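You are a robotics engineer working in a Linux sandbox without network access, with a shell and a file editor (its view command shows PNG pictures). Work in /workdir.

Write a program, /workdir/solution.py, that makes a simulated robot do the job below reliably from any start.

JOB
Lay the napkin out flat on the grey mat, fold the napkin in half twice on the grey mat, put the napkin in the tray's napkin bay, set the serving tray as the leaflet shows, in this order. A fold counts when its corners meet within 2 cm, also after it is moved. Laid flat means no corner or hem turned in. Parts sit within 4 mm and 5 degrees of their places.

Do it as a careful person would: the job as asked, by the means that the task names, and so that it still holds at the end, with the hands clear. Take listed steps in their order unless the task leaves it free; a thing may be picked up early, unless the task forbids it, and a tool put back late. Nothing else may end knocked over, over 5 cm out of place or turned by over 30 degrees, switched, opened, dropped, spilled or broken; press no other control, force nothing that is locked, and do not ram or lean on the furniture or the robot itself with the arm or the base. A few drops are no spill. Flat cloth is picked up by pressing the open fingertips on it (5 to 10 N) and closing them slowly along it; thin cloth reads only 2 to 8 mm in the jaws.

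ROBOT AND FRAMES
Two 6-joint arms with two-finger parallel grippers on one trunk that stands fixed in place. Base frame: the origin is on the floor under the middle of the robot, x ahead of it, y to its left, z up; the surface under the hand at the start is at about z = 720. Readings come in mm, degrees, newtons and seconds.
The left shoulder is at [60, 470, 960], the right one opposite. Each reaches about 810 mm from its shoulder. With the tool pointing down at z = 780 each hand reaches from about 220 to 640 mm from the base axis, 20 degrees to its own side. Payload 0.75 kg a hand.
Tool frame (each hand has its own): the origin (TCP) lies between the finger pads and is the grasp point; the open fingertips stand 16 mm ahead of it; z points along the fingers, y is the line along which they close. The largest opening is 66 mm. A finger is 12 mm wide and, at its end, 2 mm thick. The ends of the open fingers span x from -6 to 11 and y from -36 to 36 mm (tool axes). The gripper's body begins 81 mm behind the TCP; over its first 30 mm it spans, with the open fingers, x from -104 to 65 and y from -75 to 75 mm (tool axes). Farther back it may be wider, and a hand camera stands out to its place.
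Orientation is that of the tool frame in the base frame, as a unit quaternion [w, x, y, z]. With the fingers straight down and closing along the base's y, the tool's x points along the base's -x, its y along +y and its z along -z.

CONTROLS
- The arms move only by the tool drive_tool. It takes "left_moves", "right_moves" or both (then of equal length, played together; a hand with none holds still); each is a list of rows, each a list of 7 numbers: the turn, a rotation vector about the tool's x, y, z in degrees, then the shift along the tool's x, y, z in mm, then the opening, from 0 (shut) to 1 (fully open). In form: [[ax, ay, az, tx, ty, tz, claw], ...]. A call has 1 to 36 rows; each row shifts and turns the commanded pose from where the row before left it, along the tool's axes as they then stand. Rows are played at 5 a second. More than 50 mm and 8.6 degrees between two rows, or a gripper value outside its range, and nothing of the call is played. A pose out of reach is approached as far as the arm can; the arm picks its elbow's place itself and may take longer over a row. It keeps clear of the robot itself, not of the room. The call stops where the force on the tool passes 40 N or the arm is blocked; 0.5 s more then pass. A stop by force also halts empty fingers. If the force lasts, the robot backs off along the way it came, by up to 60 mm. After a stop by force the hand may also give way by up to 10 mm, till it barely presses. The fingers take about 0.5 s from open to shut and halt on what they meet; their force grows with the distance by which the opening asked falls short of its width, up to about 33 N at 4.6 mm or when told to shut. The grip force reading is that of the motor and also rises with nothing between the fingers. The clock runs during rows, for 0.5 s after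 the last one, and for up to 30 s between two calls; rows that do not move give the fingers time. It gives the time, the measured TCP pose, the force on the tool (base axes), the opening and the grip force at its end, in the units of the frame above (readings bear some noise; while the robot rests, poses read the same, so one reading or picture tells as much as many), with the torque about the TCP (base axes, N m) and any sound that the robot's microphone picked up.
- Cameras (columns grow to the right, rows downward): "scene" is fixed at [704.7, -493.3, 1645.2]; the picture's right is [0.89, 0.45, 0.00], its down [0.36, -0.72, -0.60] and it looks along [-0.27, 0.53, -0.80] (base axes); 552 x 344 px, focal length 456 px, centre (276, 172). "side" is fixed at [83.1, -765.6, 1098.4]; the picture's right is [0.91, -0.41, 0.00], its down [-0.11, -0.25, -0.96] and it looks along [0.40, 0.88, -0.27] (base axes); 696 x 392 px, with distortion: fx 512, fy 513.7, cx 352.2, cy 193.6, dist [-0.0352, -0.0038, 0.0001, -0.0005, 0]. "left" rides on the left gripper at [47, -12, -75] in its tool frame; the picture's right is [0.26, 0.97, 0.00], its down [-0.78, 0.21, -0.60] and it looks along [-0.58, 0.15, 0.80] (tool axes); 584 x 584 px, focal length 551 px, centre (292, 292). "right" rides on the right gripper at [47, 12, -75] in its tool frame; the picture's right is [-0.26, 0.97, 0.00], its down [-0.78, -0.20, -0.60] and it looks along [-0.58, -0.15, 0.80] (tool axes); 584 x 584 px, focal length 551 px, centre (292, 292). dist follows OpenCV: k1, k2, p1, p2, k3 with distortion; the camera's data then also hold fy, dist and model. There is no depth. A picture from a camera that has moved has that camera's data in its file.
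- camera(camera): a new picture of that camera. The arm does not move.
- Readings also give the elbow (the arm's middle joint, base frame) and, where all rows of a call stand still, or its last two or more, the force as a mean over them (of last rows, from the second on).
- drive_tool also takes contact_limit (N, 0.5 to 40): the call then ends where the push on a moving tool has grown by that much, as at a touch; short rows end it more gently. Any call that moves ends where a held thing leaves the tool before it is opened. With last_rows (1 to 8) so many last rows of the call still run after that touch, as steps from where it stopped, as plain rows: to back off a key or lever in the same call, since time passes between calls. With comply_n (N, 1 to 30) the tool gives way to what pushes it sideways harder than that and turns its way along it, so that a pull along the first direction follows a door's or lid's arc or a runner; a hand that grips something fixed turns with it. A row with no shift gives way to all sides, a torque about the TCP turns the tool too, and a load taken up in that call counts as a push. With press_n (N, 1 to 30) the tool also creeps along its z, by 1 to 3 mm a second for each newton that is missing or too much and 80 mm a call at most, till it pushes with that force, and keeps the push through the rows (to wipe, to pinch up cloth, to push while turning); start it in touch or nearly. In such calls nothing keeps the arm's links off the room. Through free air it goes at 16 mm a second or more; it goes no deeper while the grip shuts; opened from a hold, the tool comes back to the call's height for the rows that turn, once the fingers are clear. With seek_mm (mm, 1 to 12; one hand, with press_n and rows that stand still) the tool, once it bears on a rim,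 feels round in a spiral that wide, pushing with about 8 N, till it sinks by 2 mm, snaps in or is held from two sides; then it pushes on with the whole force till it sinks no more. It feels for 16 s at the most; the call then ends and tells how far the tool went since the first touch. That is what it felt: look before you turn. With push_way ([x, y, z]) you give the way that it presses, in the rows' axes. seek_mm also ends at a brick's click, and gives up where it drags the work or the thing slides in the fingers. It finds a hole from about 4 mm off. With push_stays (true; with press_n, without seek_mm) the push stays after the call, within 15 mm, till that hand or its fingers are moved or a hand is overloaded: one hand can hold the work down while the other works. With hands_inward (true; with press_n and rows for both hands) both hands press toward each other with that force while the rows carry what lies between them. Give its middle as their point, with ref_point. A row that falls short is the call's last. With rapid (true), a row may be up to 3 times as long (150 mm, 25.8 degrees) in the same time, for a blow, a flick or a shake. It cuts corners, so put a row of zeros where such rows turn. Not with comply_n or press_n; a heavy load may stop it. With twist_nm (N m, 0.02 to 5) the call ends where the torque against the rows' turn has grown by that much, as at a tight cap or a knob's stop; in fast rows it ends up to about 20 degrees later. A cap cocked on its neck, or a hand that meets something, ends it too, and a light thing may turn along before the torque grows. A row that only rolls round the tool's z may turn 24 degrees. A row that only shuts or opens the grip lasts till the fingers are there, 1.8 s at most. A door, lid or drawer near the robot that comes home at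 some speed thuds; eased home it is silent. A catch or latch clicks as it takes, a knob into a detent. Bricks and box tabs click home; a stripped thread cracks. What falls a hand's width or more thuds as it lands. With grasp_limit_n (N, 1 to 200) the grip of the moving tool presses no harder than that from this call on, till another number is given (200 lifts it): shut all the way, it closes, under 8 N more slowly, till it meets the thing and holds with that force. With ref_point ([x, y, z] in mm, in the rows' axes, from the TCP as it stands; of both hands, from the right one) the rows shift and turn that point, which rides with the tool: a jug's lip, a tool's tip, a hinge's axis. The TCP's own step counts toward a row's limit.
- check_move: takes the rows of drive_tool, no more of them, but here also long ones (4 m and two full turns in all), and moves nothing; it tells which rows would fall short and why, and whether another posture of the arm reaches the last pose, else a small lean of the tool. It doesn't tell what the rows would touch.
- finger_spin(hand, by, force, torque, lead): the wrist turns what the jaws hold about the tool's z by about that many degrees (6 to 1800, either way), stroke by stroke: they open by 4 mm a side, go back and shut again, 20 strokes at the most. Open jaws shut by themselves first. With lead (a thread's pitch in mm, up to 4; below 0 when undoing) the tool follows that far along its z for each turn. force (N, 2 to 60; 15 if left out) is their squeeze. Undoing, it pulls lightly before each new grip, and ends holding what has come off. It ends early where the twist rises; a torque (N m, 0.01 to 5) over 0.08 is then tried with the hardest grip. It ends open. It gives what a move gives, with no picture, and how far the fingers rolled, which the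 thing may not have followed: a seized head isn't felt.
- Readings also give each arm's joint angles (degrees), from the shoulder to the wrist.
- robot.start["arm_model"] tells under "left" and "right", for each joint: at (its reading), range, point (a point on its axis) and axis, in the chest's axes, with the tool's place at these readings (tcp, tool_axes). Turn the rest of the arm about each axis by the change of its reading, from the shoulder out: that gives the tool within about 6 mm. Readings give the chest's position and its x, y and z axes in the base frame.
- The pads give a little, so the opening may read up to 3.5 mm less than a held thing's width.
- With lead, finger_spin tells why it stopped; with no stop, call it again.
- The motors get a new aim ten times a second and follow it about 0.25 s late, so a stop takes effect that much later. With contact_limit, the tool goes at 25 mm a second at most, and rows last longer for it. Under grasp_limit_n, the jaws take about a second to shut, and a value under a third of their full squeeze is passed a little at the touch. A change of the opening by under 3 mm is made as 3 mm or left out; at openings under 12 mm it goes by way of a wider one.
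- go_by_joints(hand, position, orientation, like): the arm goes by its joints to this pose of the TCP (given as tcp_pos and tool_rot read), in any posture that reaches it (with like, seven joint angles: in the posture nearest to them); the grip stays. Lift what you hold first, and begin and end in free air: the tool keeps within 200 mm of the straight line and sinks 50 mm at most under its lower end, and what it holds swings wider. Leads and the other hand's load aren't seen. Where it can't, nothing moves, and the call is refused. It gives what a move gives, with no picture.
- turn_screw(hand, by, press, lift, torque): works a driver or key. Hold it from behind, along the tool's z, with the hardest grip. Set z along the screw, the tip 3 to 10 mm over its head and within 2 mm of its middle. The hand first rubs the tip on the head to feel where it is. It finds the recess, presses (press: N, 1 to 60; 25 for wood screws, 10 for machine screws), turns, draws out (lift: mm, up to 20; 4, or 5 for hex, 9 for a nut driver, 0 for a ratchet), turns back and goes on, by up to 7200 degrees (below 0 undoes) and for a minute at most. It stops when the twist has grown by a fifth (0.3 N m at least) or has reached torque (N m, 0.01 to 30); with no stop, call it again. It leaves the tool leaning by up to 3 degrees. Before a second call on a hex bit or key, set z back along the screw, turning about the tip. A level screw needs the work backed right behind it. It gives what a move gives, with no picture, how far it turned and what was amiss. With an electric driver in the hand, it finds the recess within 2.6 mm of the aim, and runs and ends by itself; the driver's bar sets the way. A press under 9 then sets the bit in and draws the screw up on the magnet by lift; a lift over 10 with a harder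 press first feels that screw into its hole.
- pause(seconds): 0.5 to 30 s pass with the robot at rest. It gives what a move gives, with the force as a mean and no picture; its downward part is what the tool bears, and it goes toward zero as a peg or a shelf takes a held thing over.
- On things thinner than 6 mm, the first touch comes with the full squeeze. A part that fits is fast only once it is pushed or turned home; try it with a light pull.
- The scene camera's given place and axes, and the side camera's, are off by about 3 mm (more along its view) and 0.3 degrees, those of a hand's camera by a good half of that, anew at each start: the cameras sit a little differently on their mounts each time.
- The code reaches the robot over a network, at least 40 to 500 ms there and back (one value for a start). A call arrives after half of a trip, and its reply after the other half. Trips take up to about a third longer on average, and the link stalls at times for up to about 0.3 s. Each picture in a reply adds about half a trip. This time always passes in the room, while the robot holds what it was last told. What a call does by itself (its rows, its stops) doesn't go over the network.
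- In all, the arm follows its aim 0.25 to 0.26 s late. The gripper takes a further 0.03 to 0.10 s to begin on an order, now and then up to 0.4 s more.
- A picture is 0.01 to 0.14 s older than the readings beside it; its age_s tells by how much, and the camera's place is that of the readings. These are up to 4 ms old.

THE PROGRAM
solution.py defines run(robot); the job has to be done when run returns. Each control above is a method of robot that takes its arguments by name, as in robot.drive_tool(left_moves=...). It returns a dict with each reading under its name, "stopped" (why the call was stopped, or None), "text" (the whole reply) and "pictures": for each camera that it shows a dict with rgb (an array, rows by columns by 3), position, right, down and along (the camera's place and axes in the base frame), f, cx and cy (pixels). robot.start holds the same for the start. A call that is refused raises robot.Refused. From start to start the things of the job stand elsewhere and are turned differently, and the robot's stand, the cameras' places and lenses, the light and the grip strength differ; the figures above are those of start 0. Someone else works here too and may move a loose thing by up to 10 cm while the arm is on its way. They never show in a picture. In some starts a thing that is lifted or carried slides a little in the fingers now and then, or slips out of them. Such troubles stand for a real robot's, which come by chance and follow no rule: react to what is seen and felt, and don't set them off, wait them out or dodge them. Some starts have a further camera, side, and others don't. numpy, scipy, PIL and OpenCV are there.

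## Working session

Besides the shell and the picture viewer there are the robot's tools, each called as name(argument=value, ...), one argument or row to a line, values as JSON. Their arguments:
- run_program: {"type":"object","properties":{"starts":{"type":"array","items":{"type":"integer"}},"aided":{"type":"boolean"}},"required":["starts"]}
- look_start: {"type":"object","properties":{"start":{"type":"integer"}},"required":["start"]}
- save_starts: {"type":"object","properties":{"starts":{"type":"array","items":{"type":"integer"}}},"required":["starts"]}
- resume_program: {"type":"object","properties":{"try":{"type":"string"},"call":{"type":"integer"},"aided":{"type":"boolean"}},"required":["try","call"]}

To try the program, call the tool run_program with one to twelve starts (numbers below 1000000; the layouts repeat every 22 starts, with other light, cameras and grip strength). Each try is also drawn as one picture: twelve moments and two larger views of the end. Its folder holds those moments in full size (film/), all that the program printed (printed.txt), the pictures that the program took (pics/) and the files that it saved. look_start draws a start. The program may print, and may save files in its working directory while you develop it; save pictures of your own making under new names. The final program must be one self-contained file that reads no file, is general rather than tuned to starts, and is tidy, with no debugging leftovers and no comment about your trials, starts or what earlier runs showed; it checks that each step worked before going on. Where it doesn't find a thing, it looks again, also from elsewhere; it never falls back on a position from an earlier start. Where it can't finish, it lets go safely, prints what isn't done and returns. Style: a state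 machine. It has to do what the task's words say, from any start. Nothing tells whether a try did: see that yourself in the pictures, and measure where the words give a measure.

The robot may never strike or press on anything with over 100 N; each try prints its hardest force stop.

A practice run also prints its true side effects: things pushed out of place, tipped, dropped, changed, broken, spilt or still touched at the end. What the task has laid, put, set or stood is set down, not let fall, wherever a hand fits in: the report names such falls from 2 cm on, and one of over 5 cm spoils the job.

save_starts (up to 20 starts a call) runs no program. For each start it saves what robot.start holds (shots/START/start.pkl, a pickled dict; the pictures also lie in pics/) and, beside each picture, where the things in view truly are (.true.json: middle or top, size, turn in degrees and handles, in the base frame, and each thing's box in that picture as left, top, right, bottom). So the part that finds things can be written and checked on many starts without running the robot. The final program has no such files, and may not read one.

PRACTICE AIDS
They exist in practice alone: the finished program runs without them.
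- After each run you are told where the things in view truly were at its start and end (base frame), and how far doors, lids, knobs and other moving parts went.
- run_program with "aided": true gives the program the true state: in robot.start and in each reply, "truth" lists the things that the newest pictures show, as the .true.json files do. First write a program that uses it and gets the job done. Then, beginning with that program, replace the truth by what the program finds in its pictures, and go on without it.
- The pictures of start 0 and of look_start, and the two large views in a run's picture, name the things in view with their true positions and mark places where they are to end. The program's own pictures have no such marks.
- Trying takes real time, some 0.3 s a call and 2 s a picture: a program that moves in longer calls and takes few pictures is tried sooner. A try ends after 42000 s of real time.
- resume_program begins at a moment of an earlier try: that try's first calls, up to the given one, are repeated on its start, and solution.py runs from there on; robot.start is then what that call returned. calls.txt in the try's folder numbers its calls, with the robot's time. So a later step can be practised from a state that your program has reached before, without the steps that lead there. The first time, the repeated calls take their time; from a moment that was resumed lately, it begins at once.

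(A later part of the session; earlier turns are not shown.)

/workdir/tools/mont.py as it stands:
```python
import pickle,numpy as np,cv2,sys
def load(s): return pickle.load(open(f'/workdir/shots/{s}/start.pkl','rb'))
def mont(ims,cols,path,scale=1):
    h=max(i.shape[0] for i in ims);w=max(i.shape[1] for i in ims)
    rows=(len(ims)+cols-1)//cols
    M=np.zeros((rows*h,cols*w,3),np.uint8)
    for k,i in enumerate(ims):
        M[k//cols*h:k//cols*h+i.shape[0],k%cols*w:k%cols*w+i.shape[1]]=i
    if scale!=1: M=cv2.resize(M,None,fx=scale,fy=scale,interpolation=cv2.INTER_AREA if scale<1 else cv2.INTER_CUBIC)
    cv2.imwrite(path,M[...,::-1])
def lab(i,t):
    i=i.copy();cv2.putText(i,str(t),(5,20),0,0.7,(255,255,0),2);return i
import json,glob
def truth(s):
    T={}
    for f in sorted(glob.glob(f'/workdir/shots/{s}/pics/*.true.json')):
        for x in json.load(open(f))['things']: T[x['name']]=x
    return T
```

```bash
mkdir -p /workdir/dev; cd /workdir; cat > dev/base.py <<'E'
import numpy as np, time, os, pickle, cv2
from scipy.spatial.transform import Rotation as Rot
np.set_printoptions(suppress=True,precision=1,linewidth=200)
DOWN=np.diag([-1.,1,-1])
def q2R(q): return Rot.from_quat([q[1],q[2],q[3],q[0]]).as_matrix()
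def rv(v): return Rot.from_rotvec(np.asarray(v,float),degrees=True).as_matrix()
def rot2v(R): return Rot.from_matrix(R).as_rotvec(degrees=True)
SH={'left':np.array([60,470,960.]),'right':np.array([60,-470,960.])}
def orient(side,p,tilt=0,yaw=None):
    d=np.asarray(p,float)[:2]-SH[side][:2]; az=np.degrees(np.arctan2(d[1],d[0]))
    if yaw is None: yaw=az
    return rv([0,0,az])@rv([0,-tilt,0])@rv([0,0,yaw-az])@DOWN
class Dev:
    def __init__(s,robot):
        s.robot=robot; s.r=robot.start; s.T0=time.time(); s.n=0
        s.cmd={h:[np.array(s.r[h+'_tcp_pos']),q2R(s.r[h+'_tool_rot'])] for h in SH}
        s.grip={h:(1.0 if s.r[h+'_grip_force']<5 else 0.0) for h in SH}
        s.truth={}
    def pos(s,h): return np.array(s.r[h+'_tcp_pos'])
    def R(s,h): return q2R(s.r[h+'_tool_rot'])
    def show(s,h,tag=''):
        r=s.r
        print(tag,'t',r['time'],h,s.pos(h),'cmd',s.cmd[h][0],'F',r[h+'_force'],'w',r[h+'_grip_width'],r[h+'_grip_force'],'q',r[h+'_joint angles'],r['stopped'],'real',round(time.time()-s.T0),flush=True)
    def rows(s,h,way,step=40,dstep=7,n=None):
        p0,R0=s.cmd[h]; out=[]
        for p,R,g in way:
            p=np.asarray(p,float); v=rot2v(R0.T@R)
            k=n or max(1,int(np.ceil(max(np.linalg.norm(p-p0)/step,np.linalg.norm(v)/dstep))))
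            for i in range(k):
                Ri=R0@rv(v*i/k)
                out.append([*(v/k),*(Ri.T@(p-p0)/k),g])
            p0,R0=p,R
        s.cmd[h]=[p0,R0]; s.grip[h]=way[-1][2]
        return [[float(x) for x in r] for r in out]
    def drive(s,h,rows,**kw):
        for i in range(0,len(rows),36):
            s.r=s.robot.drive_tool(**{h+'_moves':rows[i:i+36]},**kw)
            if s.r['stopped'] or 'press_n' in kw:
                if s.r['stopped']: print('STOP',s.r['stopped'])
                s.cmd[h]=[s.pos(h),s.cmd[h][1] if not s.r['stopped'] else s.R(h)]
                if s.r['stopped']: break
        return s.r
    def go(s,h,p,tilt=0,yaw=None,g=None,step=40,R=None,**kw):
        R=orient(h,p,tilt,yaw) if R is None else R
        return s.drive(h,s.rows(h,[(p,R,s.grip[h] if g is None else g)],step),**kw)
    def pic(s,cam,tag=''):
        r=s.robot.camera(camera=cam); p=dict(r['pictures'][cam])
        for t in r.get('truth',[]): s.truth[t['name']]=t
        p.update(cam=cam,tag=tag,truth=r.get('truth'),read={k:v for k,v in s.r.items() if k not in('pictures','text','truth')})
        pickle.dump(p,open(f'p{s.n:03d}.pkl','wb')); s.n+=1
        return p
    def nap(s,tag=''):
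        t=s.truth.get('napkin')
        if t: print(tag,'NAP own',t['own_corners'],'open',t['lies_open'],'top',t['top_z'],{k:v for k,v in t.items() if k not in('own_corners','lies_open','top_z','name','centre','corners')},flush=True)
E
cat > dev/e1.py <<'E'
def run(robot):
    d=Dev(robot)
    d.go('right',[300,-450,1050],0,0); d.pic('scene'); d.pic('side')
    for p,t,y in [([330,0,1000],10,0),([400,0,960],30,0),([250,120,1020],0,0),([330,120,1000],-20,0),([420,100,880],0,0),([430,60,830],0,-20),([430,160,830],0,-20),([360,250,950],0,-60),([300,150,900],0,-30),([520,150,900],20,-40),([480,250,900],0,-90),([380,0,900],20,-20),([450,120,980],-10,-30),([560,100,860],35,-40)]:
        d.go('left',p,t,y); d.r=robot.pause(seconds=0.6); d.show('left'); d.pic('left')
    d.go('left',[300,450,1050],0,0)
    for p,t,y in [([250,-150,1000],0,0),([330,-150,980],-20,0),([200,-180,900],0,0),([350,-200,860],0,20),([450,-200,880],0,30),([300,-250,900],0,60),([300,-50,950],10,40),([400,-50,900],20,40),([380,-228,790],0,0),([240,-188,800],0,0),([490,-200,850],10,30),([450,-300,950],0,90)]:
        d.go('right',p,t,y); d.r=robot.pause(seconds=0.6); d.show('right'); d.pic('right')
    d.go('right',[380,-240,850],0,0)
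    d.go('right',[330,-260,775],50,0); d.show('right'); d.pic('right')
E
cat > mk.sh <<'E'
cd /workdir; cat dev/base.py dev/$1.py > solution.py
E
sh mk.sh e1
sed -i 's/d.go(.right.,\[330,-260,775\],50,0)/d.go("right",[360,-250,800],45,10)/' dev/e1.py; sh mk.sh e1
```

```text
(no output)
```

run_program(
  starts=[0],
  aided=true,
)

```text
start 0: the program ran to its end; ended at 103 s after 85 calls; force stops 0; side effects: none; picture: runs/004_start0/film.png
truly, at the start (base frame, mm): napkin middle [333.0, 119.0, 747.0], its own corners [[267.0, 235.0, 727.0], [263.0, 62.0, 727.0], [325.0, 111.0, 797.0], [442.0, 194.0, 727.0]], 21% lying open; grey mat top [468.0, 520.0, 720.0], turned -90.0 degrees; serving tray middle [363.0, 120.0, 730.0], turned -102.0 degrees; oil cruet middle [547.0, -129.0, 767.0], turned -163.0 degrees; yellow stopper middle [545.0, -200.0, 733.0], turned -137.0 degrees; salt pot middle [290.0, -90.0, 743.0], turned 93.0 degrees; blue lid middle [442.0, -228.0, 732.0], turned -61.0 degrees; oregano pot middle [417.0, -126.0, 743.0], turned -5.0 degrees; green lid middle [299.0, -188.0, 732.0], turned -81.0 degrees; pepper pot middle [219.0, -120.0, 743.0], turned 157.0 degrees; black lid middle [228.0, -198.0, 732.0], turned -110.0 degrees; caper jar middle [393.0, -375.0, 753.0], turned -90.0 degrees; olive oil tin middle [262.0, -375.0, 740.0], turned 0.0 degrees; sea salt box middle [483.0, -370.0, 740.0], turned -86.0 degrees; tray leaflet middle [732.0, -8.0, 853.0], turned -90.0 degrees
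truly, at the end (base frame, mm): napkin middle [333.0, 119.0, 747.0], its own corners [[267.0, 235.0, 727.0], [263.0, 62.0, 727.0], [325.0, 111.0, 797.0], [442.0, 194.0, 727.0]], 21% lying open; grey mat top [468.0, 520.0, 720.0], turned -90.0 degrees; serving tray middle [363.0, 120.0, 730.0], turned -102.0 degrees; oil cruet middle [547.0, -129.0, 767.0], turned -163.0 degrees; yellow stopper middle [545.0, -200.0, 733.0], turned -137.0 degrees; salt pot middle [290.0, -90.0, 743.0], turned 93.0 degrees; blue lid middle [442.0, -228.0, 732.0], turned -61.0 degrees; oregano pot middle [417.0, -126.0, 743.0], turned -5.0 degrees; green lid middle [299.0, -188.0, 732.0], turned -81.0 degrees; pepper pot middle [219.0, -120.0, 743.0], turned 157.0 degrees; black lid middle [228.0, -198.0, 732.0], turned -110.0 degrees; caper jar middle [393.0, -375.0, 753.0], turned -90.0 degrees; olive oil tin middle [262.0, -375.0, 740.0], turned 0.0 degrees; sea salt box middle [483.0, -370.0, 740.0], turned -86.0 degrees; shipping label middle [543.0, -495.0, 795.0], turned -90.0 degrees; label feeder middle [569.0, -495.0, 757.0], turned -90.0 degrees
truly, parts that move: brown carton left bottom flap turns from 90 (shut) to 0 (open) degrees: 0 at the start, 0 to 0 on the way, 0 at the end; brown carton left wall turns from 90 (shut) to 0 (open) degrees: 2 at the start, 2 to 2 on the way, 2 at the end
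-5.3] None real 25
 t 39.8 left [480.2 247.8 890.9] cmd [480. 250. 900.] F [7.8, -4.9, -2.6] w 66.1 0.0 q [27.7, 28.9, 0.0, 81.3, 0.5, 70.7, -62.6] None real 28
 t 44.7 left [379.    1.  901.1] cmd [380.   0. 900.] F [-4.6, 7.7, -0.7] w 66.1 0.1 q [55.7, 33.0, 0.0, 74.5, 0.1, 52.6, 35.7] None real 31
 t 48.1 left [450.8 119.6 982.1] cmd [450. 120. 980.] F [-10.6, 8.9, -3.8] w 66.1 0.1 q [41.8, 49.3, 0.0, 27.4, 0.3, 112.9, 12.3] None real 33
 t 51.9 left [562.2  98.1 864.8] cmd [560. 100. 860.] F [0.6, -0.3, 3.3] w 66.1 0.0 q [36.5, 39.5, 0.0, 75.4, 0.2, 29.7, -3.3] None real 35
 t 59.0 right [ 248.6 -152.5 1001.2] cmd [ 250. -150. 1000.] F [-2.5, -4.2, -0.9] w 66.1 0.1 q [59.3, 2.9, 0.0, 97.9, 0.0, 79.2, 59.1] None real 39
 t 62.0 right [ 329.2 -149.9  982. ] cmd [ 330. -150.  980.] F [-5.9, -7.7, -1.8] w 66.1 0.0 q [49.9, 26.6, 0.0, 69.4, 0.2, 103.8, 49.9] None real 41
 t 65.2 right [ 201.5 -179.4  900.2] cmd [ 200. -180.  900.] F [1.8, 5.9, -0.5] w 66.1 0.2 q [63.9, 1.8, 0.0, 119.9, 0.3, 58.5, 63.7] None real 43
 t 68.5 right [ 347.6 -199.3  862.8] cmd [ 350. -200.  860.] F [-4.1, -4.5, -0.2] w 66.1 0.0 q [43.1, 17.1, 0.0, 106.7, 0.3, 56.1, 22.8] None real 45
 t 71.6 right [ 447.8 -198.7  882.7] cmd [ 450. -200.  880.] F [-7.2, -4.7, -0.3] w 66.1 0.0 q [34.8, 28.3, 0.0, 83.8, 0.3, 67.7, 4.8] None real 48
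 t 75.0 right [ 301.1 -249.4  898.9] cmd [ 300. -250.  900.] F [5.2, 5.1, -0.7] w 66.1 0.0 q [42.2, 2.6, 0.0, 119.2, 0.4, 58.5, -18.2] None real 50
 t 78.6 right [298.8 -52.1 950.9] cmd [300. -50. 950.] F [-2.2, -6.0, 0.0] w 66.1 0.1 q [60.2, 19.5, 0.0, 85.0, 0.2, 65.5, 19.9] None real 52
 t 81.6 right [398.7 -53.  902.3] cmd [400. -50. 900.] F [-4.4, -6.9, 0.2] w 66.1 0.2 q [50.9, 27.3, 0.0, 83.9, 0.0, 49.1, 10.8] None real 54
 t 85.3 right [ 382.7 -224.2  795.9] cmd [ 380. -228.  790.] F [2.1, 0.8, 2.8] w 66.1 0.0 q [37.1, 26.3, 0.0, 107.3, 0.6, 45.8, 36.5] None real 57
 t 88.5 right [ 241.7 -187.3  799. ] cmd [ 240. -188.  800.] F [3.7, 6.4, -3.8] w 66.1 0.0 q [57.3, 17.2, 0.0, 123.0, 0.1, 40.2, 57.0] None real 59
 t 92.3 right [ 489.1 -200.1  849.7] cmd [ 490. -200.  850.] F [-7.8, -3.5, 0.4] w 66.1 0.0 q [32.0, 31.2, 0.0, 86.5, 0.6, 52.3, 1.6] None real 62
 t 96.5 right [ 451.4 -297.1  943.2] cmd [ 450. -300.  950.] F [6.8, 2.7, -1.1] w 66.1 0.0 q [23.5, 16.7, 0.0, 90.2, 0.7, 73.9, -66.6] None real 64
 t 102.5 right [ 362.8 -245.2  805.6] cmd [ 360. -250.  800.] F [0.8, 1.8, 3.2] w 66.1 0.1 q [36.6, 16.3, 0.0, 145.5, -0.2, -27.1, 26.9] None real 68
```

```bash
cd /workdir; cat >> tools/mont.py <<'E'
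def rundir(n): return sorted(glob.glob(f'/workdir/runs/{int(n):03d}_*'))[0]
def pics(n): return [pickle.load(open(f,'rb')) for f in sorted(glob.glob(rundir(n)+'/p[0-9]*.pkl'))]
E
cat > tools/mv.py <<'E'
import sys;sys.path.insert(0,'/workdir/tools')
from mont import *
P=pics(sys.argv[1]); idx=eval(sys.argv[2]) if len(sys.argv)>2 else range(len(P))
cols=int(sys.argv[3]) if len(sys.argv)>3 else 4
sc=float(sys.argv[4]) if len(sys.argv)>4 else 0.6
mont([lab(P[i]['rgb'],f"{i} {P[i]['tag']}") for i in idx if i<len(P)],cols,'/workdir/view/m.png',sc)
E
python3 tools/mv.py 4 "range(2,29)" 6 0.5
```

```text
(no output)
```

View /workdir/view/m.png

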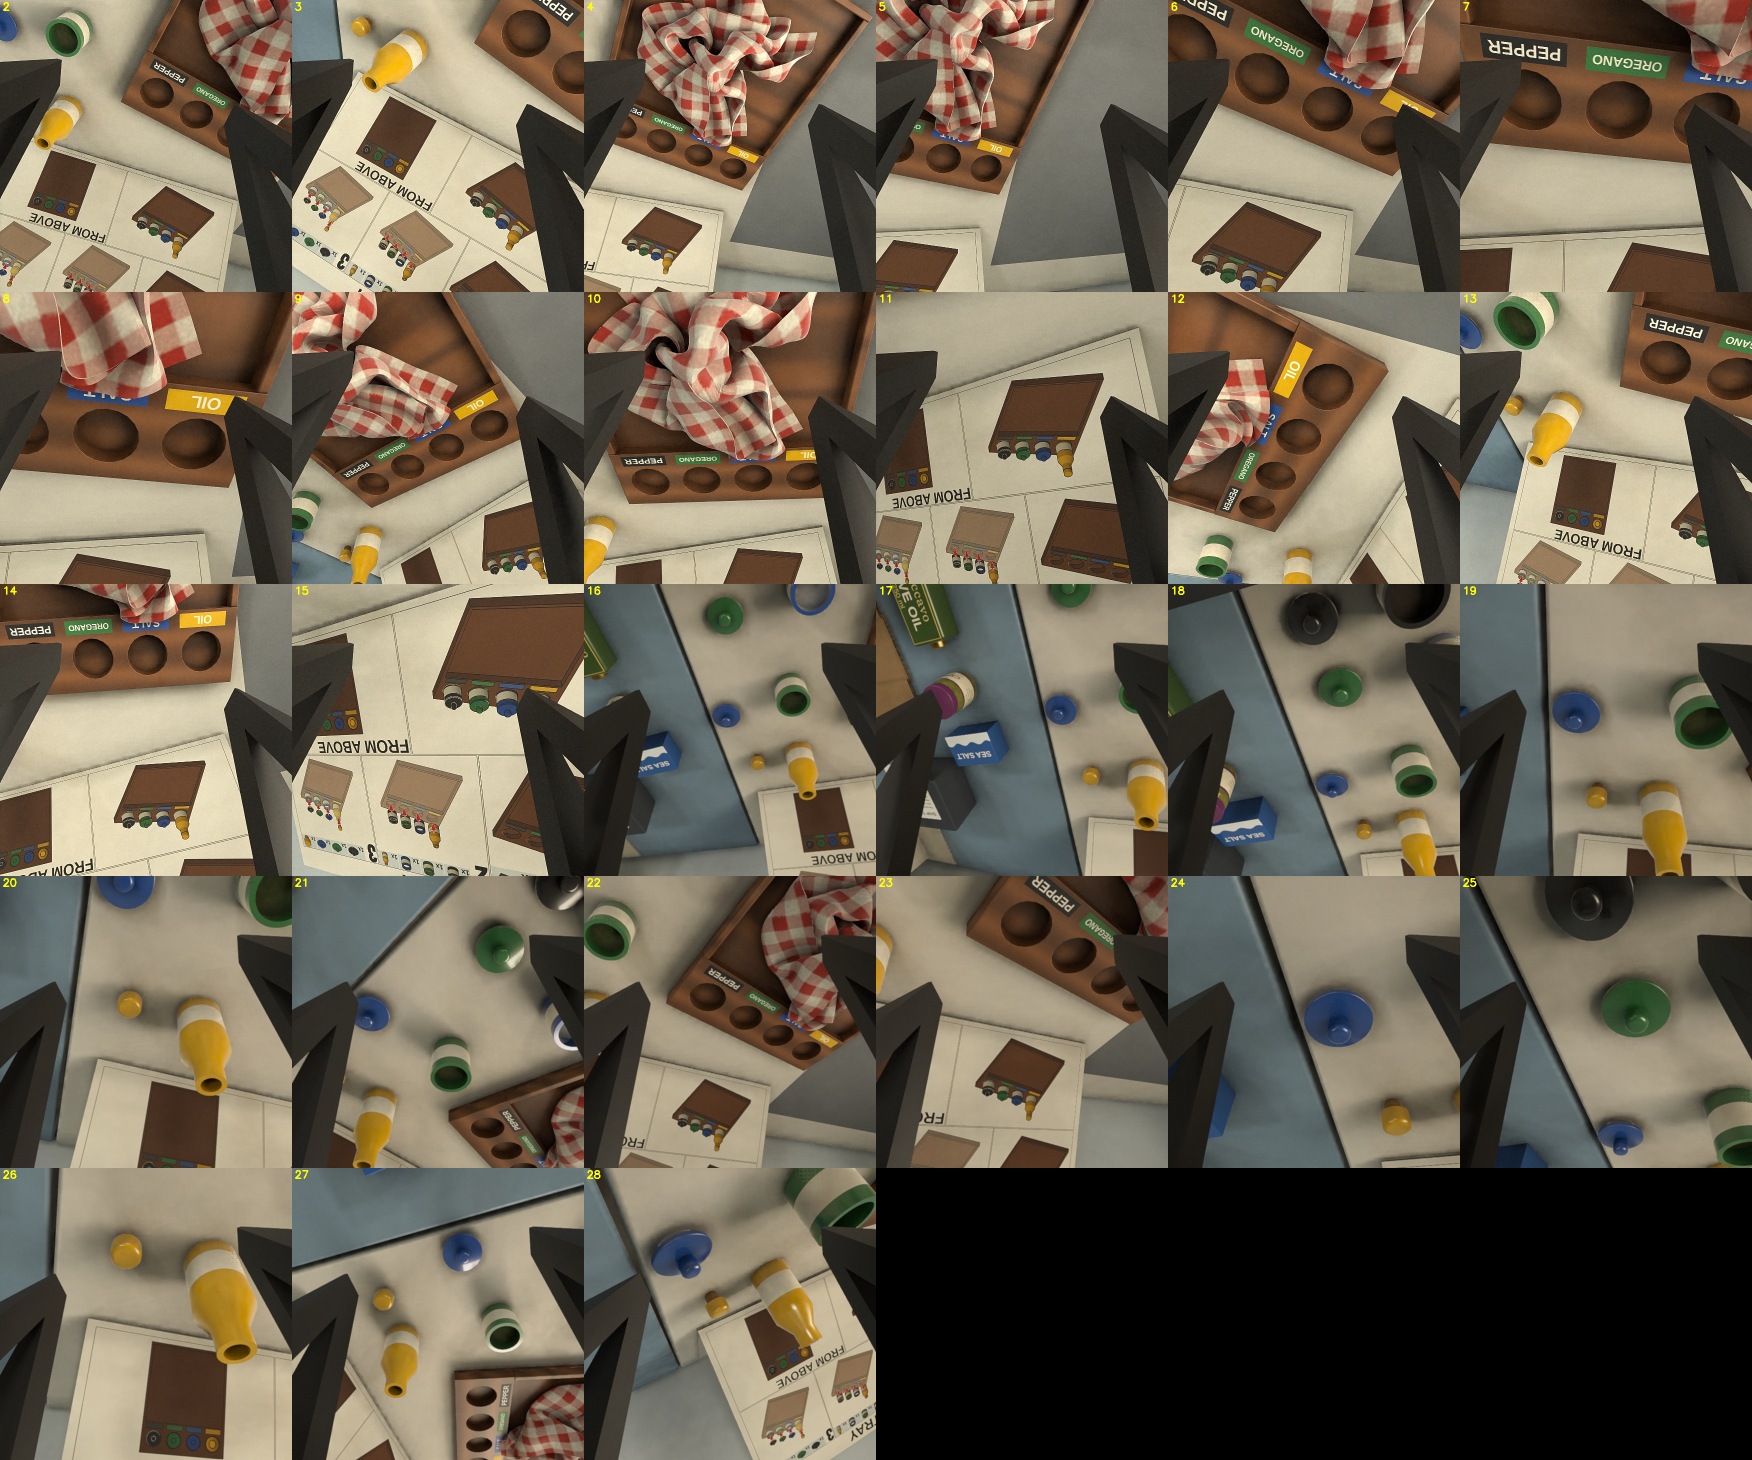

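```bash
cd /workdir; python3 -c "
import sys;sys.path.insert(0,'tools')
from mont import *
P=pics(4)
a=[np.rot90(P[i]['rgb'],2) for i in (15,3,28)]
b=cv2.resize(P[1]['rgb'][90:390,330:630],(584,584),interpolation=cv2.INTER_CUBIC)
mont(a+[b],2,'view/m.png',1.2)"
```

```text
(no output)
```

View /workdir/view/m.png

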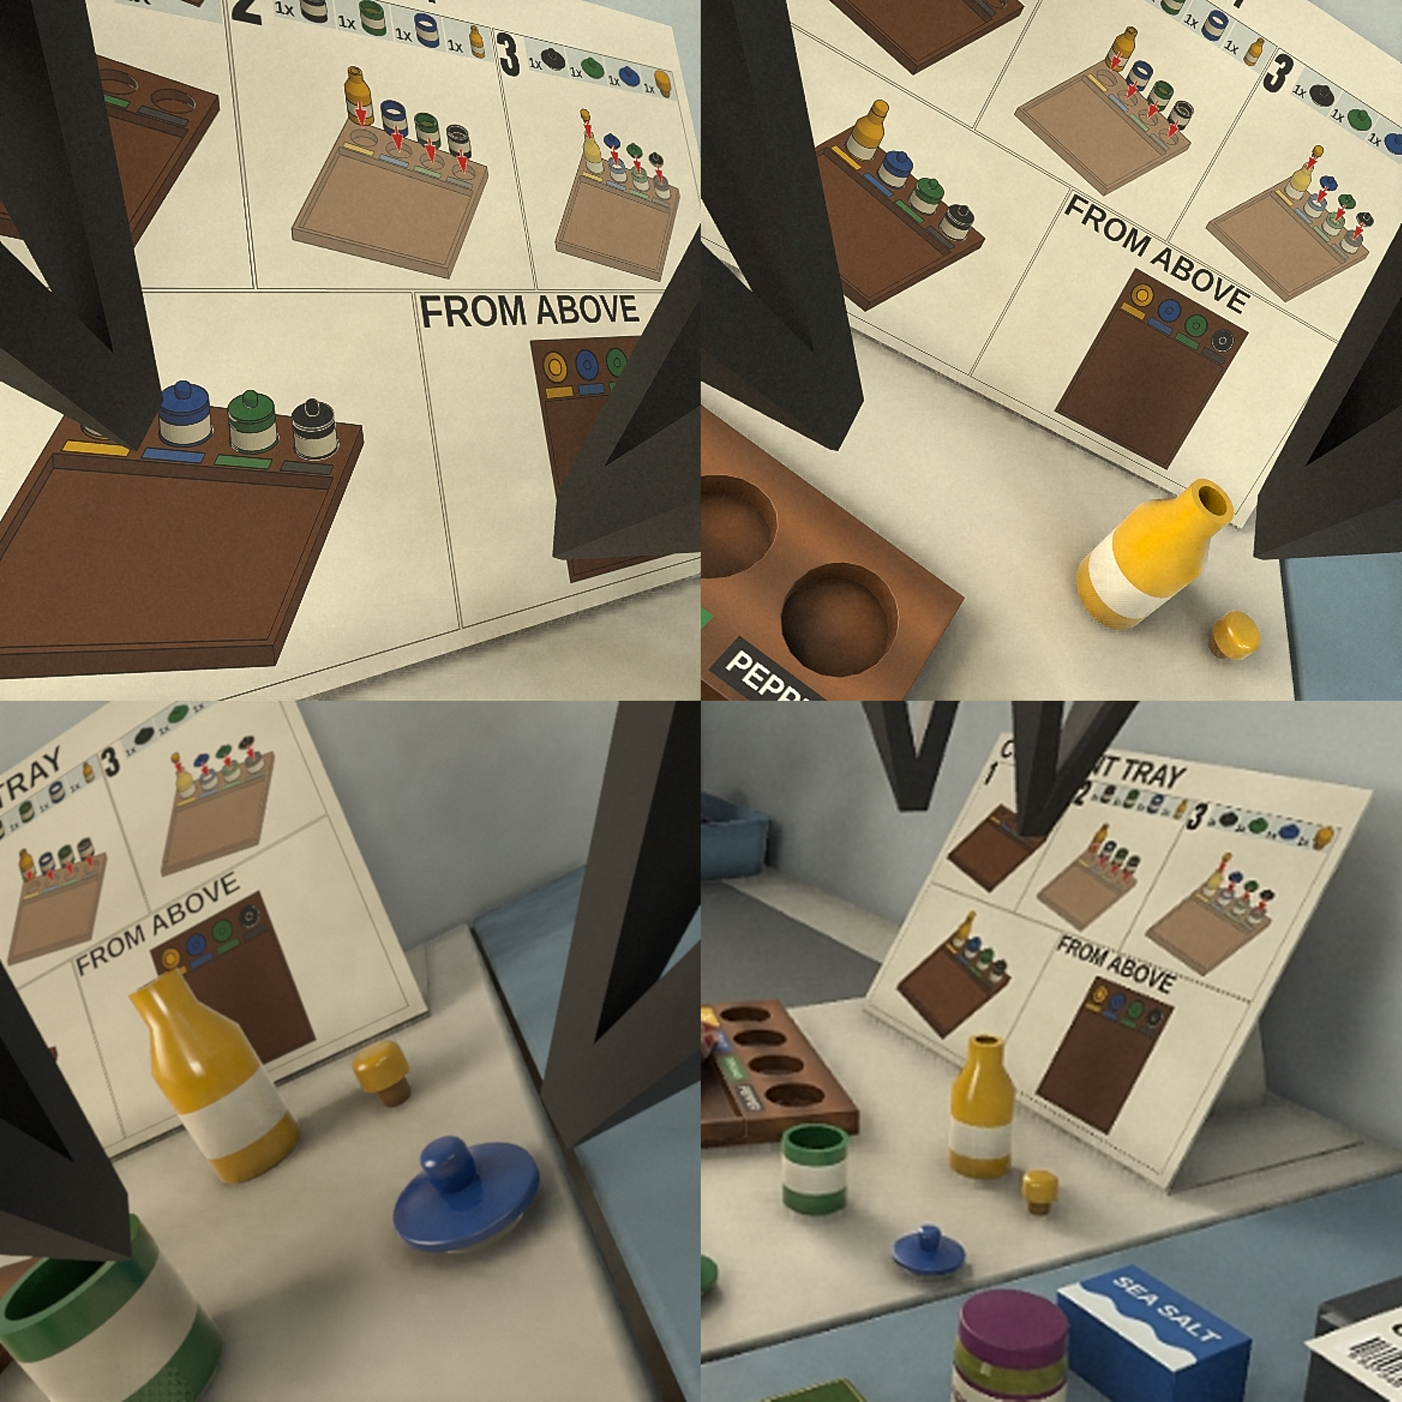

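```bash
cd /workdir; cat > tools/geo.py <<'E'
import sys;sys.path.insert(0,'/workdir/tools')
from mont import *
from scipy.spatial.transform import Rotation as Rot
from scipy.optimize import least_squares
np.set_printoptions(suppress=True,precision=2,linewidth=200)
def camR(p):
    R=np.array([p['right'],p['down'],p['along']]).T
    u,_,vt=np.linalg.svd(R); return u@vt
def proj(p,X,R=None,C=None):
    R=camR(p) if R is None else R; C=p['position'] if C is None else C
    c=(np.atleast_2d(X)-C)@R
    x=c[:,:2]/c[:,2:]
    if 'dist' in p:
        k=p['dist'];r2=(x**2).sum(1,keepdims=True);x=x*(1+k[0]*r2+k[1]*r2**2)
    return x*[p['f'],p.get('fy',p['f'])]+[p['cx'],p['cy']]
def circ(c,r,n=40):
    a=np.linspace(0,2*np.pi,n);return np.c_[c[0]+r*np.cos(a),c[1]+r*np.sin(a),np.full(n,c[2])]
def trayT(t):
    a=np.radians(t['yaw']+90);R=np.array([[np.cos(a),-np.sin(a),0],[np.sin(a),np.cos(a),0],[0,0,1]])
    return lambda X:np.atleast_2d(X)@R.T+[t['centre'][0],t['centre'][1],0]
def draw(im,p,X,col=(0,255,255),R=None,C=None,s=1):
    R_=camR(p) if R is None else R; C_=p['position'] if C is None else C
    if (((X-C_)@R_)[:,2]<10).any(): return
    u=proj(p,X,R,C)
    cv2.polylines(im,[np.round((u*s-0.5)*16).astype(np.int32)],False,col,1,cv2.LINE_AA,4)
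def overlay(p,T,R=None,C=None):
    im=p['rgb'].copy();f=trayT(T['serving tray'])
    rect=np.array([[-165,-135,740],[165,-135,740],[165,135,740],[-165,135,740],[-165,-135,740.]])
    for i in range(4): draw(im,p,f(np.linspace(rect[i],rect[i+1],2)),R=R,C=C)
    for k,r,z in [('salt pot',22,766),('oregano pot',22,766),('pepper pot',22,766),('oil cruet',11,815),('blue lid',22,728),('green lid',22,728),('black lid',22,728),('yellow stopper',11.5,744)]:
        draw(im,p,circ([*T[k]['centre'][:2],z],r),R=R,C=C)
    return im
E
python3 -c "
import sys;sys.path.insert(0,'tools')
from geo import *
P=pics(4);T=truth(0)
mont([overlay(P[i],T) for i in (2,4,9,12,16,18,22,27)],4,'view/m.png',0.7)"
```

```text
(no output)
```

View /workdir/view/m.png

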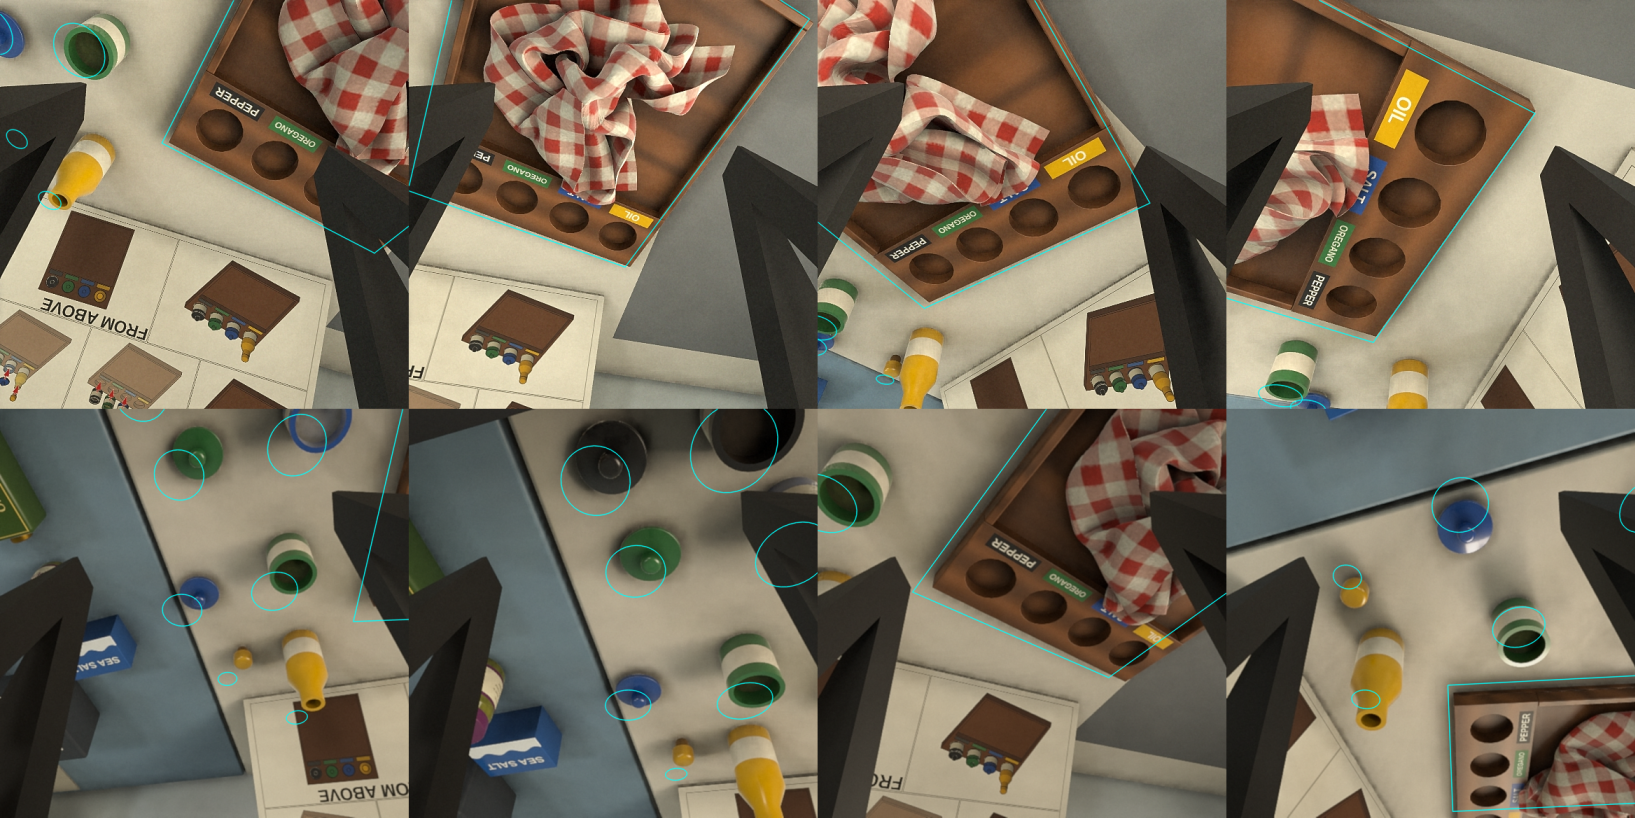

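```bash
cd /workdir; cat > dev/e2.py <<'E'
def pinch(d,h,p,z,yaw=None,tilt=0,press=7,g0=1.0):
    d.go(h,[p[0],p[1],z+16+50],tilt,yaw,g=g0); d.go(h,[p[0],p[1],z+16+8],tilt,yaw,step=20); d.show(h,'above'); d.pic(h,'above')
    d.drive(h,[[0,0,0,0,0,0,g0]]*5,press_n=press); d.show(h,'pressed'); 
    d.drive(h,[[0,0,0,0,0,0,float(g)] for g in np.linspace(g0,0,10)]+[[0,0,0,0,0,0,0]]*2,press_n=press); d.grip[h]=0; d.show(h,'closed'); d.pic(h,'closed')
def run(robot):
    d=Dev(robot)
    d.go('right',[250,-450,1050],0,0); d.pic('scene'); d.nap()
    c=np.array(d.truth['napkin']['own_corners'])
    p=c[0]+[8,-18,0]
    pinch(d,'left',p,726,yaw=-20)
    d.go('left',[p[0],p[1],850],0,-20,step=20); d.show('left'); d.pic('left'); d.pic('scene'); d.nap()
    d.go('left',[p[0]+40,p[1]-60,1050],0,-20,step=25); d.show('left'); d.pic('side'); d.nap()
    d.go('left',[380,200,1250],60,-40,step=25); d.show('left'); d.r=robot.pause(seconds=1); d.pic('left'); d.pic('scene'); d.pic('side'); d.nap()
    d.go('left',[450,420,1330],90,-5,step=25); d.show('left'); d.r=robot.pause(seconds=2); d.pic('left'); d.pic('scene'); d.pic('side'); d.nap()
E
sh mk.sh e2
```

```text
(no output)
```

run_program(
  starts=[0],
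  aided=true,
)

```text
start 0: the program ran to its end; ended at 31 s after 23 calls; force stops 0; side effects: table napkin is still touched; picture: runs/005_start0/film.png
truly, at the start (base frame, mm): napkin middle [333.0, 119.0, 747.0], its own corners [[267.0, 235.0, 727.0], [263.0, 62.0, 727.0], [325.0, 111.0, 797.0], [442.0, 194.0, 727.0]], 21% lying open; grey mat top [468.0, 520.0, 720.0], turned -90.0 degrees; serving tray middle [363.0, 120.0, 730.0], turned -102.0 degrees; oil cruet middle [547.0, -129.0, 767.0], turned -163.0 degrees; yellow stopper middle [545.0, -200.0, 733.0], turned -137.0 degrees; salt pot middle [290.0, -90.0, 743.0], turned 93.0 degrees; blue lid middle [442.0, -228.0, 732.0], turned -61.0 degrees; oregano pot middle [417.0, -126.0, 743.0], turned -5.0 degrees; green lid middle [299.0, -188.0, 732.0], turned -81.0 degrees; pepper pot middle [219.0, -120.0, 743.0], turned 157.0 degrees; black lid middle [228.0, -198.0, 732.0], turned -110.0 degrees; caper jar middle [393.0, -375.0, 753.0], turned -90.0 degrees; olive oil tin middle [262.0, -375.0, 740.0], turned 0.0 degrees; sea salt box middle [483.0, -370.0, 740.0], turned -86.0 degrees; tray leaflet middle [732.0, -8.0, 853.0], turned -90.0 degrees
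truly, at the end (base frame, mm): napkin middle [462.0, 411.0, 1173.0], its own corners [[450.0, 430.0, 1309.0], [489.0, 441.0, 1125.0], [381.0, 433.0, 971.0], [531.0, 448.0, 1065.0]], 8% lying open; grey mat top [468.0, 520.0, 720.0], turned -90.0 degrees; tray's napkin bay top [324.0, 128.0, 726.0], turned -102.0 degrees; serving tray middle [363.0, 120.0, 730.0], turned -102.0 degrees; oil cruet middle [547.0, -129.0, 767.0], turned -163.0 degrees; yellow stopper middle [545.0, -200.0, 733.0], turned -137.0 degrees; salt pot middle [290.0, -90.0, 743.0], turned 93.0 degrees; blue lid middle [442.0, -228.0, 732.0], turned -61.0 degrees; oregano pot middle [417.0, -126.0, 743.0], turned -5.0 degrees; green lid middle [299.0, -188.0, 732.0], turned -81.0 degrees; pepper pot middle [219.0, -120.0, 743.0], turned 157.0 degrees; black lid middle [228.0, -198.0, 732.0], turned -110.0 degrees; olive oil tin middle [262.0, -375.0, 740.0], turned 0.0 degrees; brown carton left bottom flap middle [235.0, -540.0, 728.0], turned to 0.0 degrees (shut 90.0, open 0.0); brown carton left wall middle [318.0, -540.0, 728.0], turned to 2.0 degrees (shut 90.0, open 0.0); caper jar middle [393.0, -375.0, 753.0], turned -90.0 degrees
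truly, parts that move: brown carton left bottom flap turns from 90 (shut) to 0 (open) degrees: 0 at the start, 0 to 0 on the way, 0 at the end; brown carton left wall turns from 90 (shut) to 0 (open) degrees: 2 at the start, 2 to 2 on the way, 2 at the end
 NAP own [[267.0, 235.0, 727.0], [263.0, 62.0, 727.0], [325.0, 111.0, 797.0], [442.0, 194.0, 727.0]] open 0.21 top 803.0 {}
above t 6.4 left [278.3 212.9 755.1] cmd [275. 217. 750.] F [0.3, -0.7, 2.4] w 66.1 0.0 q [49.7, 24.1, 0.0, 124.0, 0.1, 31.4, 29.5] None real 5
pressed t 8.6 left [277.9 213.3 742.4] cmd [277.9 213.3 742.4] F [-2.3, 2.6, 10.7] w 65.7 0.1 q [49.6, 26.3, 0.0, 124.0, 0.1, 29.2, 29.1] None real 9
closed t 13.9 left [278.4 209.9 742.7] cmd [278.4 209.9 742.7] F [1.7, -2.7, 10.8] w 2.7 22.2 q [49.8, 26.2, 0.0, 124.0, 0.7, 28.5, 28.9] None real 25
 t 16.2 left [269.8 225.6 839.1] cmd [275. 217. 850.] F [0.9, -0.4, -4.4] w 2.3 21.0 q [49.2, 9.4, 0.0, 124.3, 0.3, 47.0, 29.0] None real 35
 NAP own [[253.0, 231.0, 831.0], [253.0, 91.0, 727.0], [339.0, 127.0, 791.0], [442.0, 195.0, 727.0]] open 0.21 top 866.0 {}
 t 19.4 left [ 311.3  165.8 1044.3] cmd [ 315.  157. 1050.] F [-3.6, 5.9, -2.6] w 2.3 20.5 q [50.4, 6.6, 0.0, 84.8, 0.2, 88.4, 30.3] None real 51
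 NAP own [[295.0, 171.0, 1036.0], [377.0, 153.0, 814.0], [259.0, 99.0, 730.0], [412.0, 62.0, 757.0]] open 0.11 top 1058.0 {}
 t 22.2 left [ 378.2  207.3 1240. ] cmd [ 380.  200. 1250.] F [4.4, -4.9, 4.7] w 2.3 21.0 q [39.2, -20.3, 0.0, 94.7, 0.8, 46.4, -0.8] None real 64
 NAP own [[376.0, 209.0, 1223.0], [431.0, 183.0, 1030.0], [344.0, 251.0, 886.0], [458.0, 140.0, 969.0]] open 0.08 top 1273.0 {}
 t 27.6 left [ 444.   430.5 1324.4] cmd [ 450.  420. 1330.] F [0.7, 0.1, 2.3] w 2.3 20.3 q [4.3, -31.0, 0.0, 106.2, 11.6, 15.2, -8.4] None real 93
 NAP own [[450.0, 430.0, 1309.0], [489.0, 440.0, 1125.0], [381.0, 431.0, 971.0], [531.0, 448.0, 1065.0]] open 0.09 top 1365.0 {}
```

```bash
cd /workdir; ls runs; python3 tools/mv.py 5 "range(20)" 4 0.65
```

```text
003_start0
004_start0
005_start0
```

View /workdir/view/m.png

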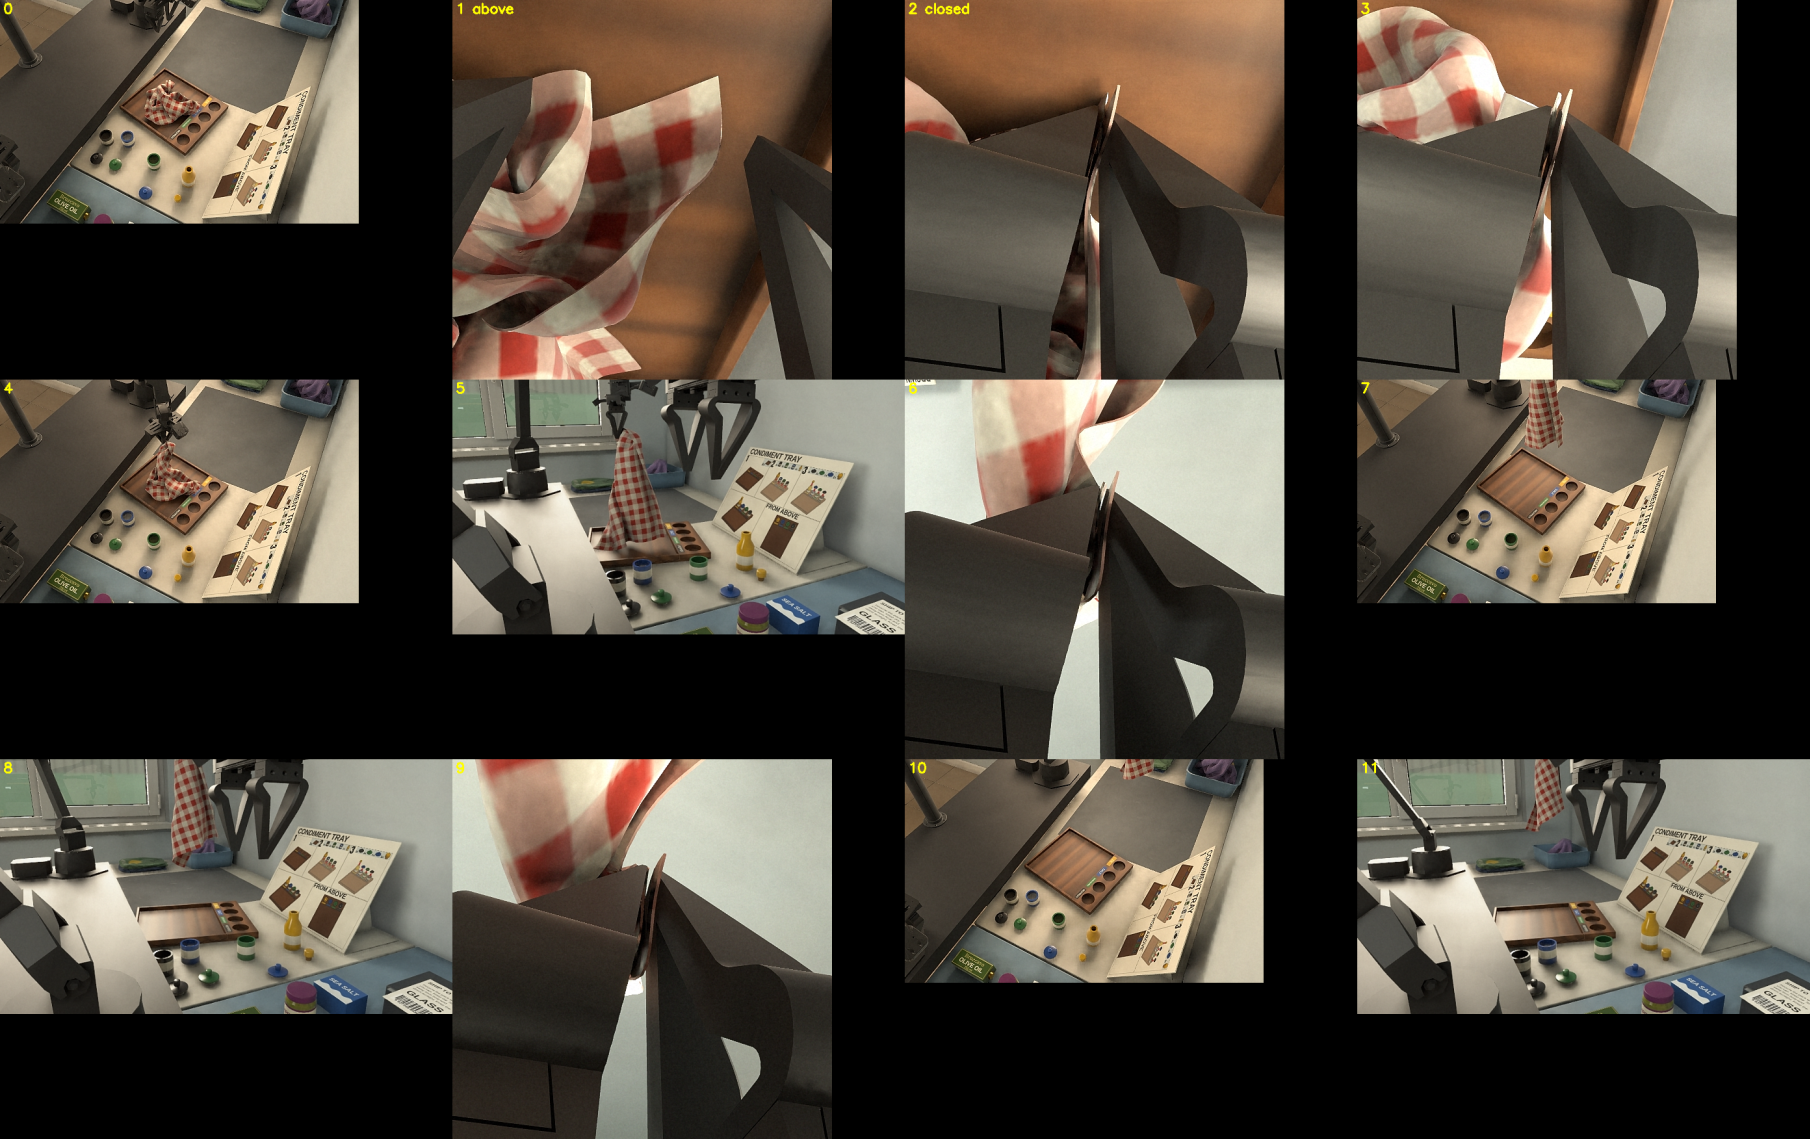

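```bash
cd /workdir; which gcc cc g++ clang rustc go tcc; cat runs/005_start0/calls.txt | tail -12; cat > dev/e3.py <<'E'
def run(robot):
    d=Dev(robot)
    h='left'
    d.go(h,[560,400,1120],45,-8,step=30); d.show(h); d.pic('side'); d.nap()
    d.go(h,[600,400,1010],30,-8,step=30); d.show(h); d.pic('side'); d.nap()
    d.go(h,[480,480,860],10,-8,step=25); d.show(h); d.pic('scene'); d.nap()
    d.go(h,[380,550,770],0,-8,step=25); d.show(h); d.pic('scene'); d.nap()
    d.go(h,[310,600,750],0,-8,step=25); d.show(h); d.pic('scene'); d.nap()
    d.go(h,[310,600,750],0,-8,g=1); d.go(h,[310,600,850],0,-8); d.go(h,[300,500,1080],0,0); d.pic('scene'); d.pic('side'); d.pic('left'); d.nap()
    d.go(h,[350,500,1150],-10,0); d.pic('left'); d.show(h)
E
sh mk.sh e3
```

```text
12 19.4 s drive_tool
13 19.6 s camera
14 22.2 s drive_tool
15 23.9 s pause
16 24.1 s camera
17 24.4 s camera
18 24.8 s camera
19 27.6 s drive_tool
20 30.3 s pause
21 30.5 s camera
22 30.9 s camera
23 31.2 s camerawhich: no gcc in (/usr/local/sbin:/usr/local/bin:/usr/sbin:/usr/bin:/sbin:/bin)
which: no cc in (/usr/local/sbin:/usr/local/bin:/usr/sbin:/usr/bin:/sbin:/bin)
which: no g++ in (/usr/local/sbin:/usr/local/bin:/usr/sbin:/usr/bin:/sbin:/bin)
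which: no clang in (/usr/local/sbin:/usr/local/bin:/usr/sbin:/usr/bin:/sbin:/bin)
which: no rustc in (/usr/local/sbin:/usr/local/bin:/usr/sbin:/usr/bin:/sbin:/bin)
which: no go in (/usr/local/sbin:/usr/local/bin:/usr/sbin:/usr/bin:/sbin:/bin)
which: no tcc in (/usr/local/sbin:/usr/local/bin:/usr/sbin:/usr/bin:/sbin:/bin)
```

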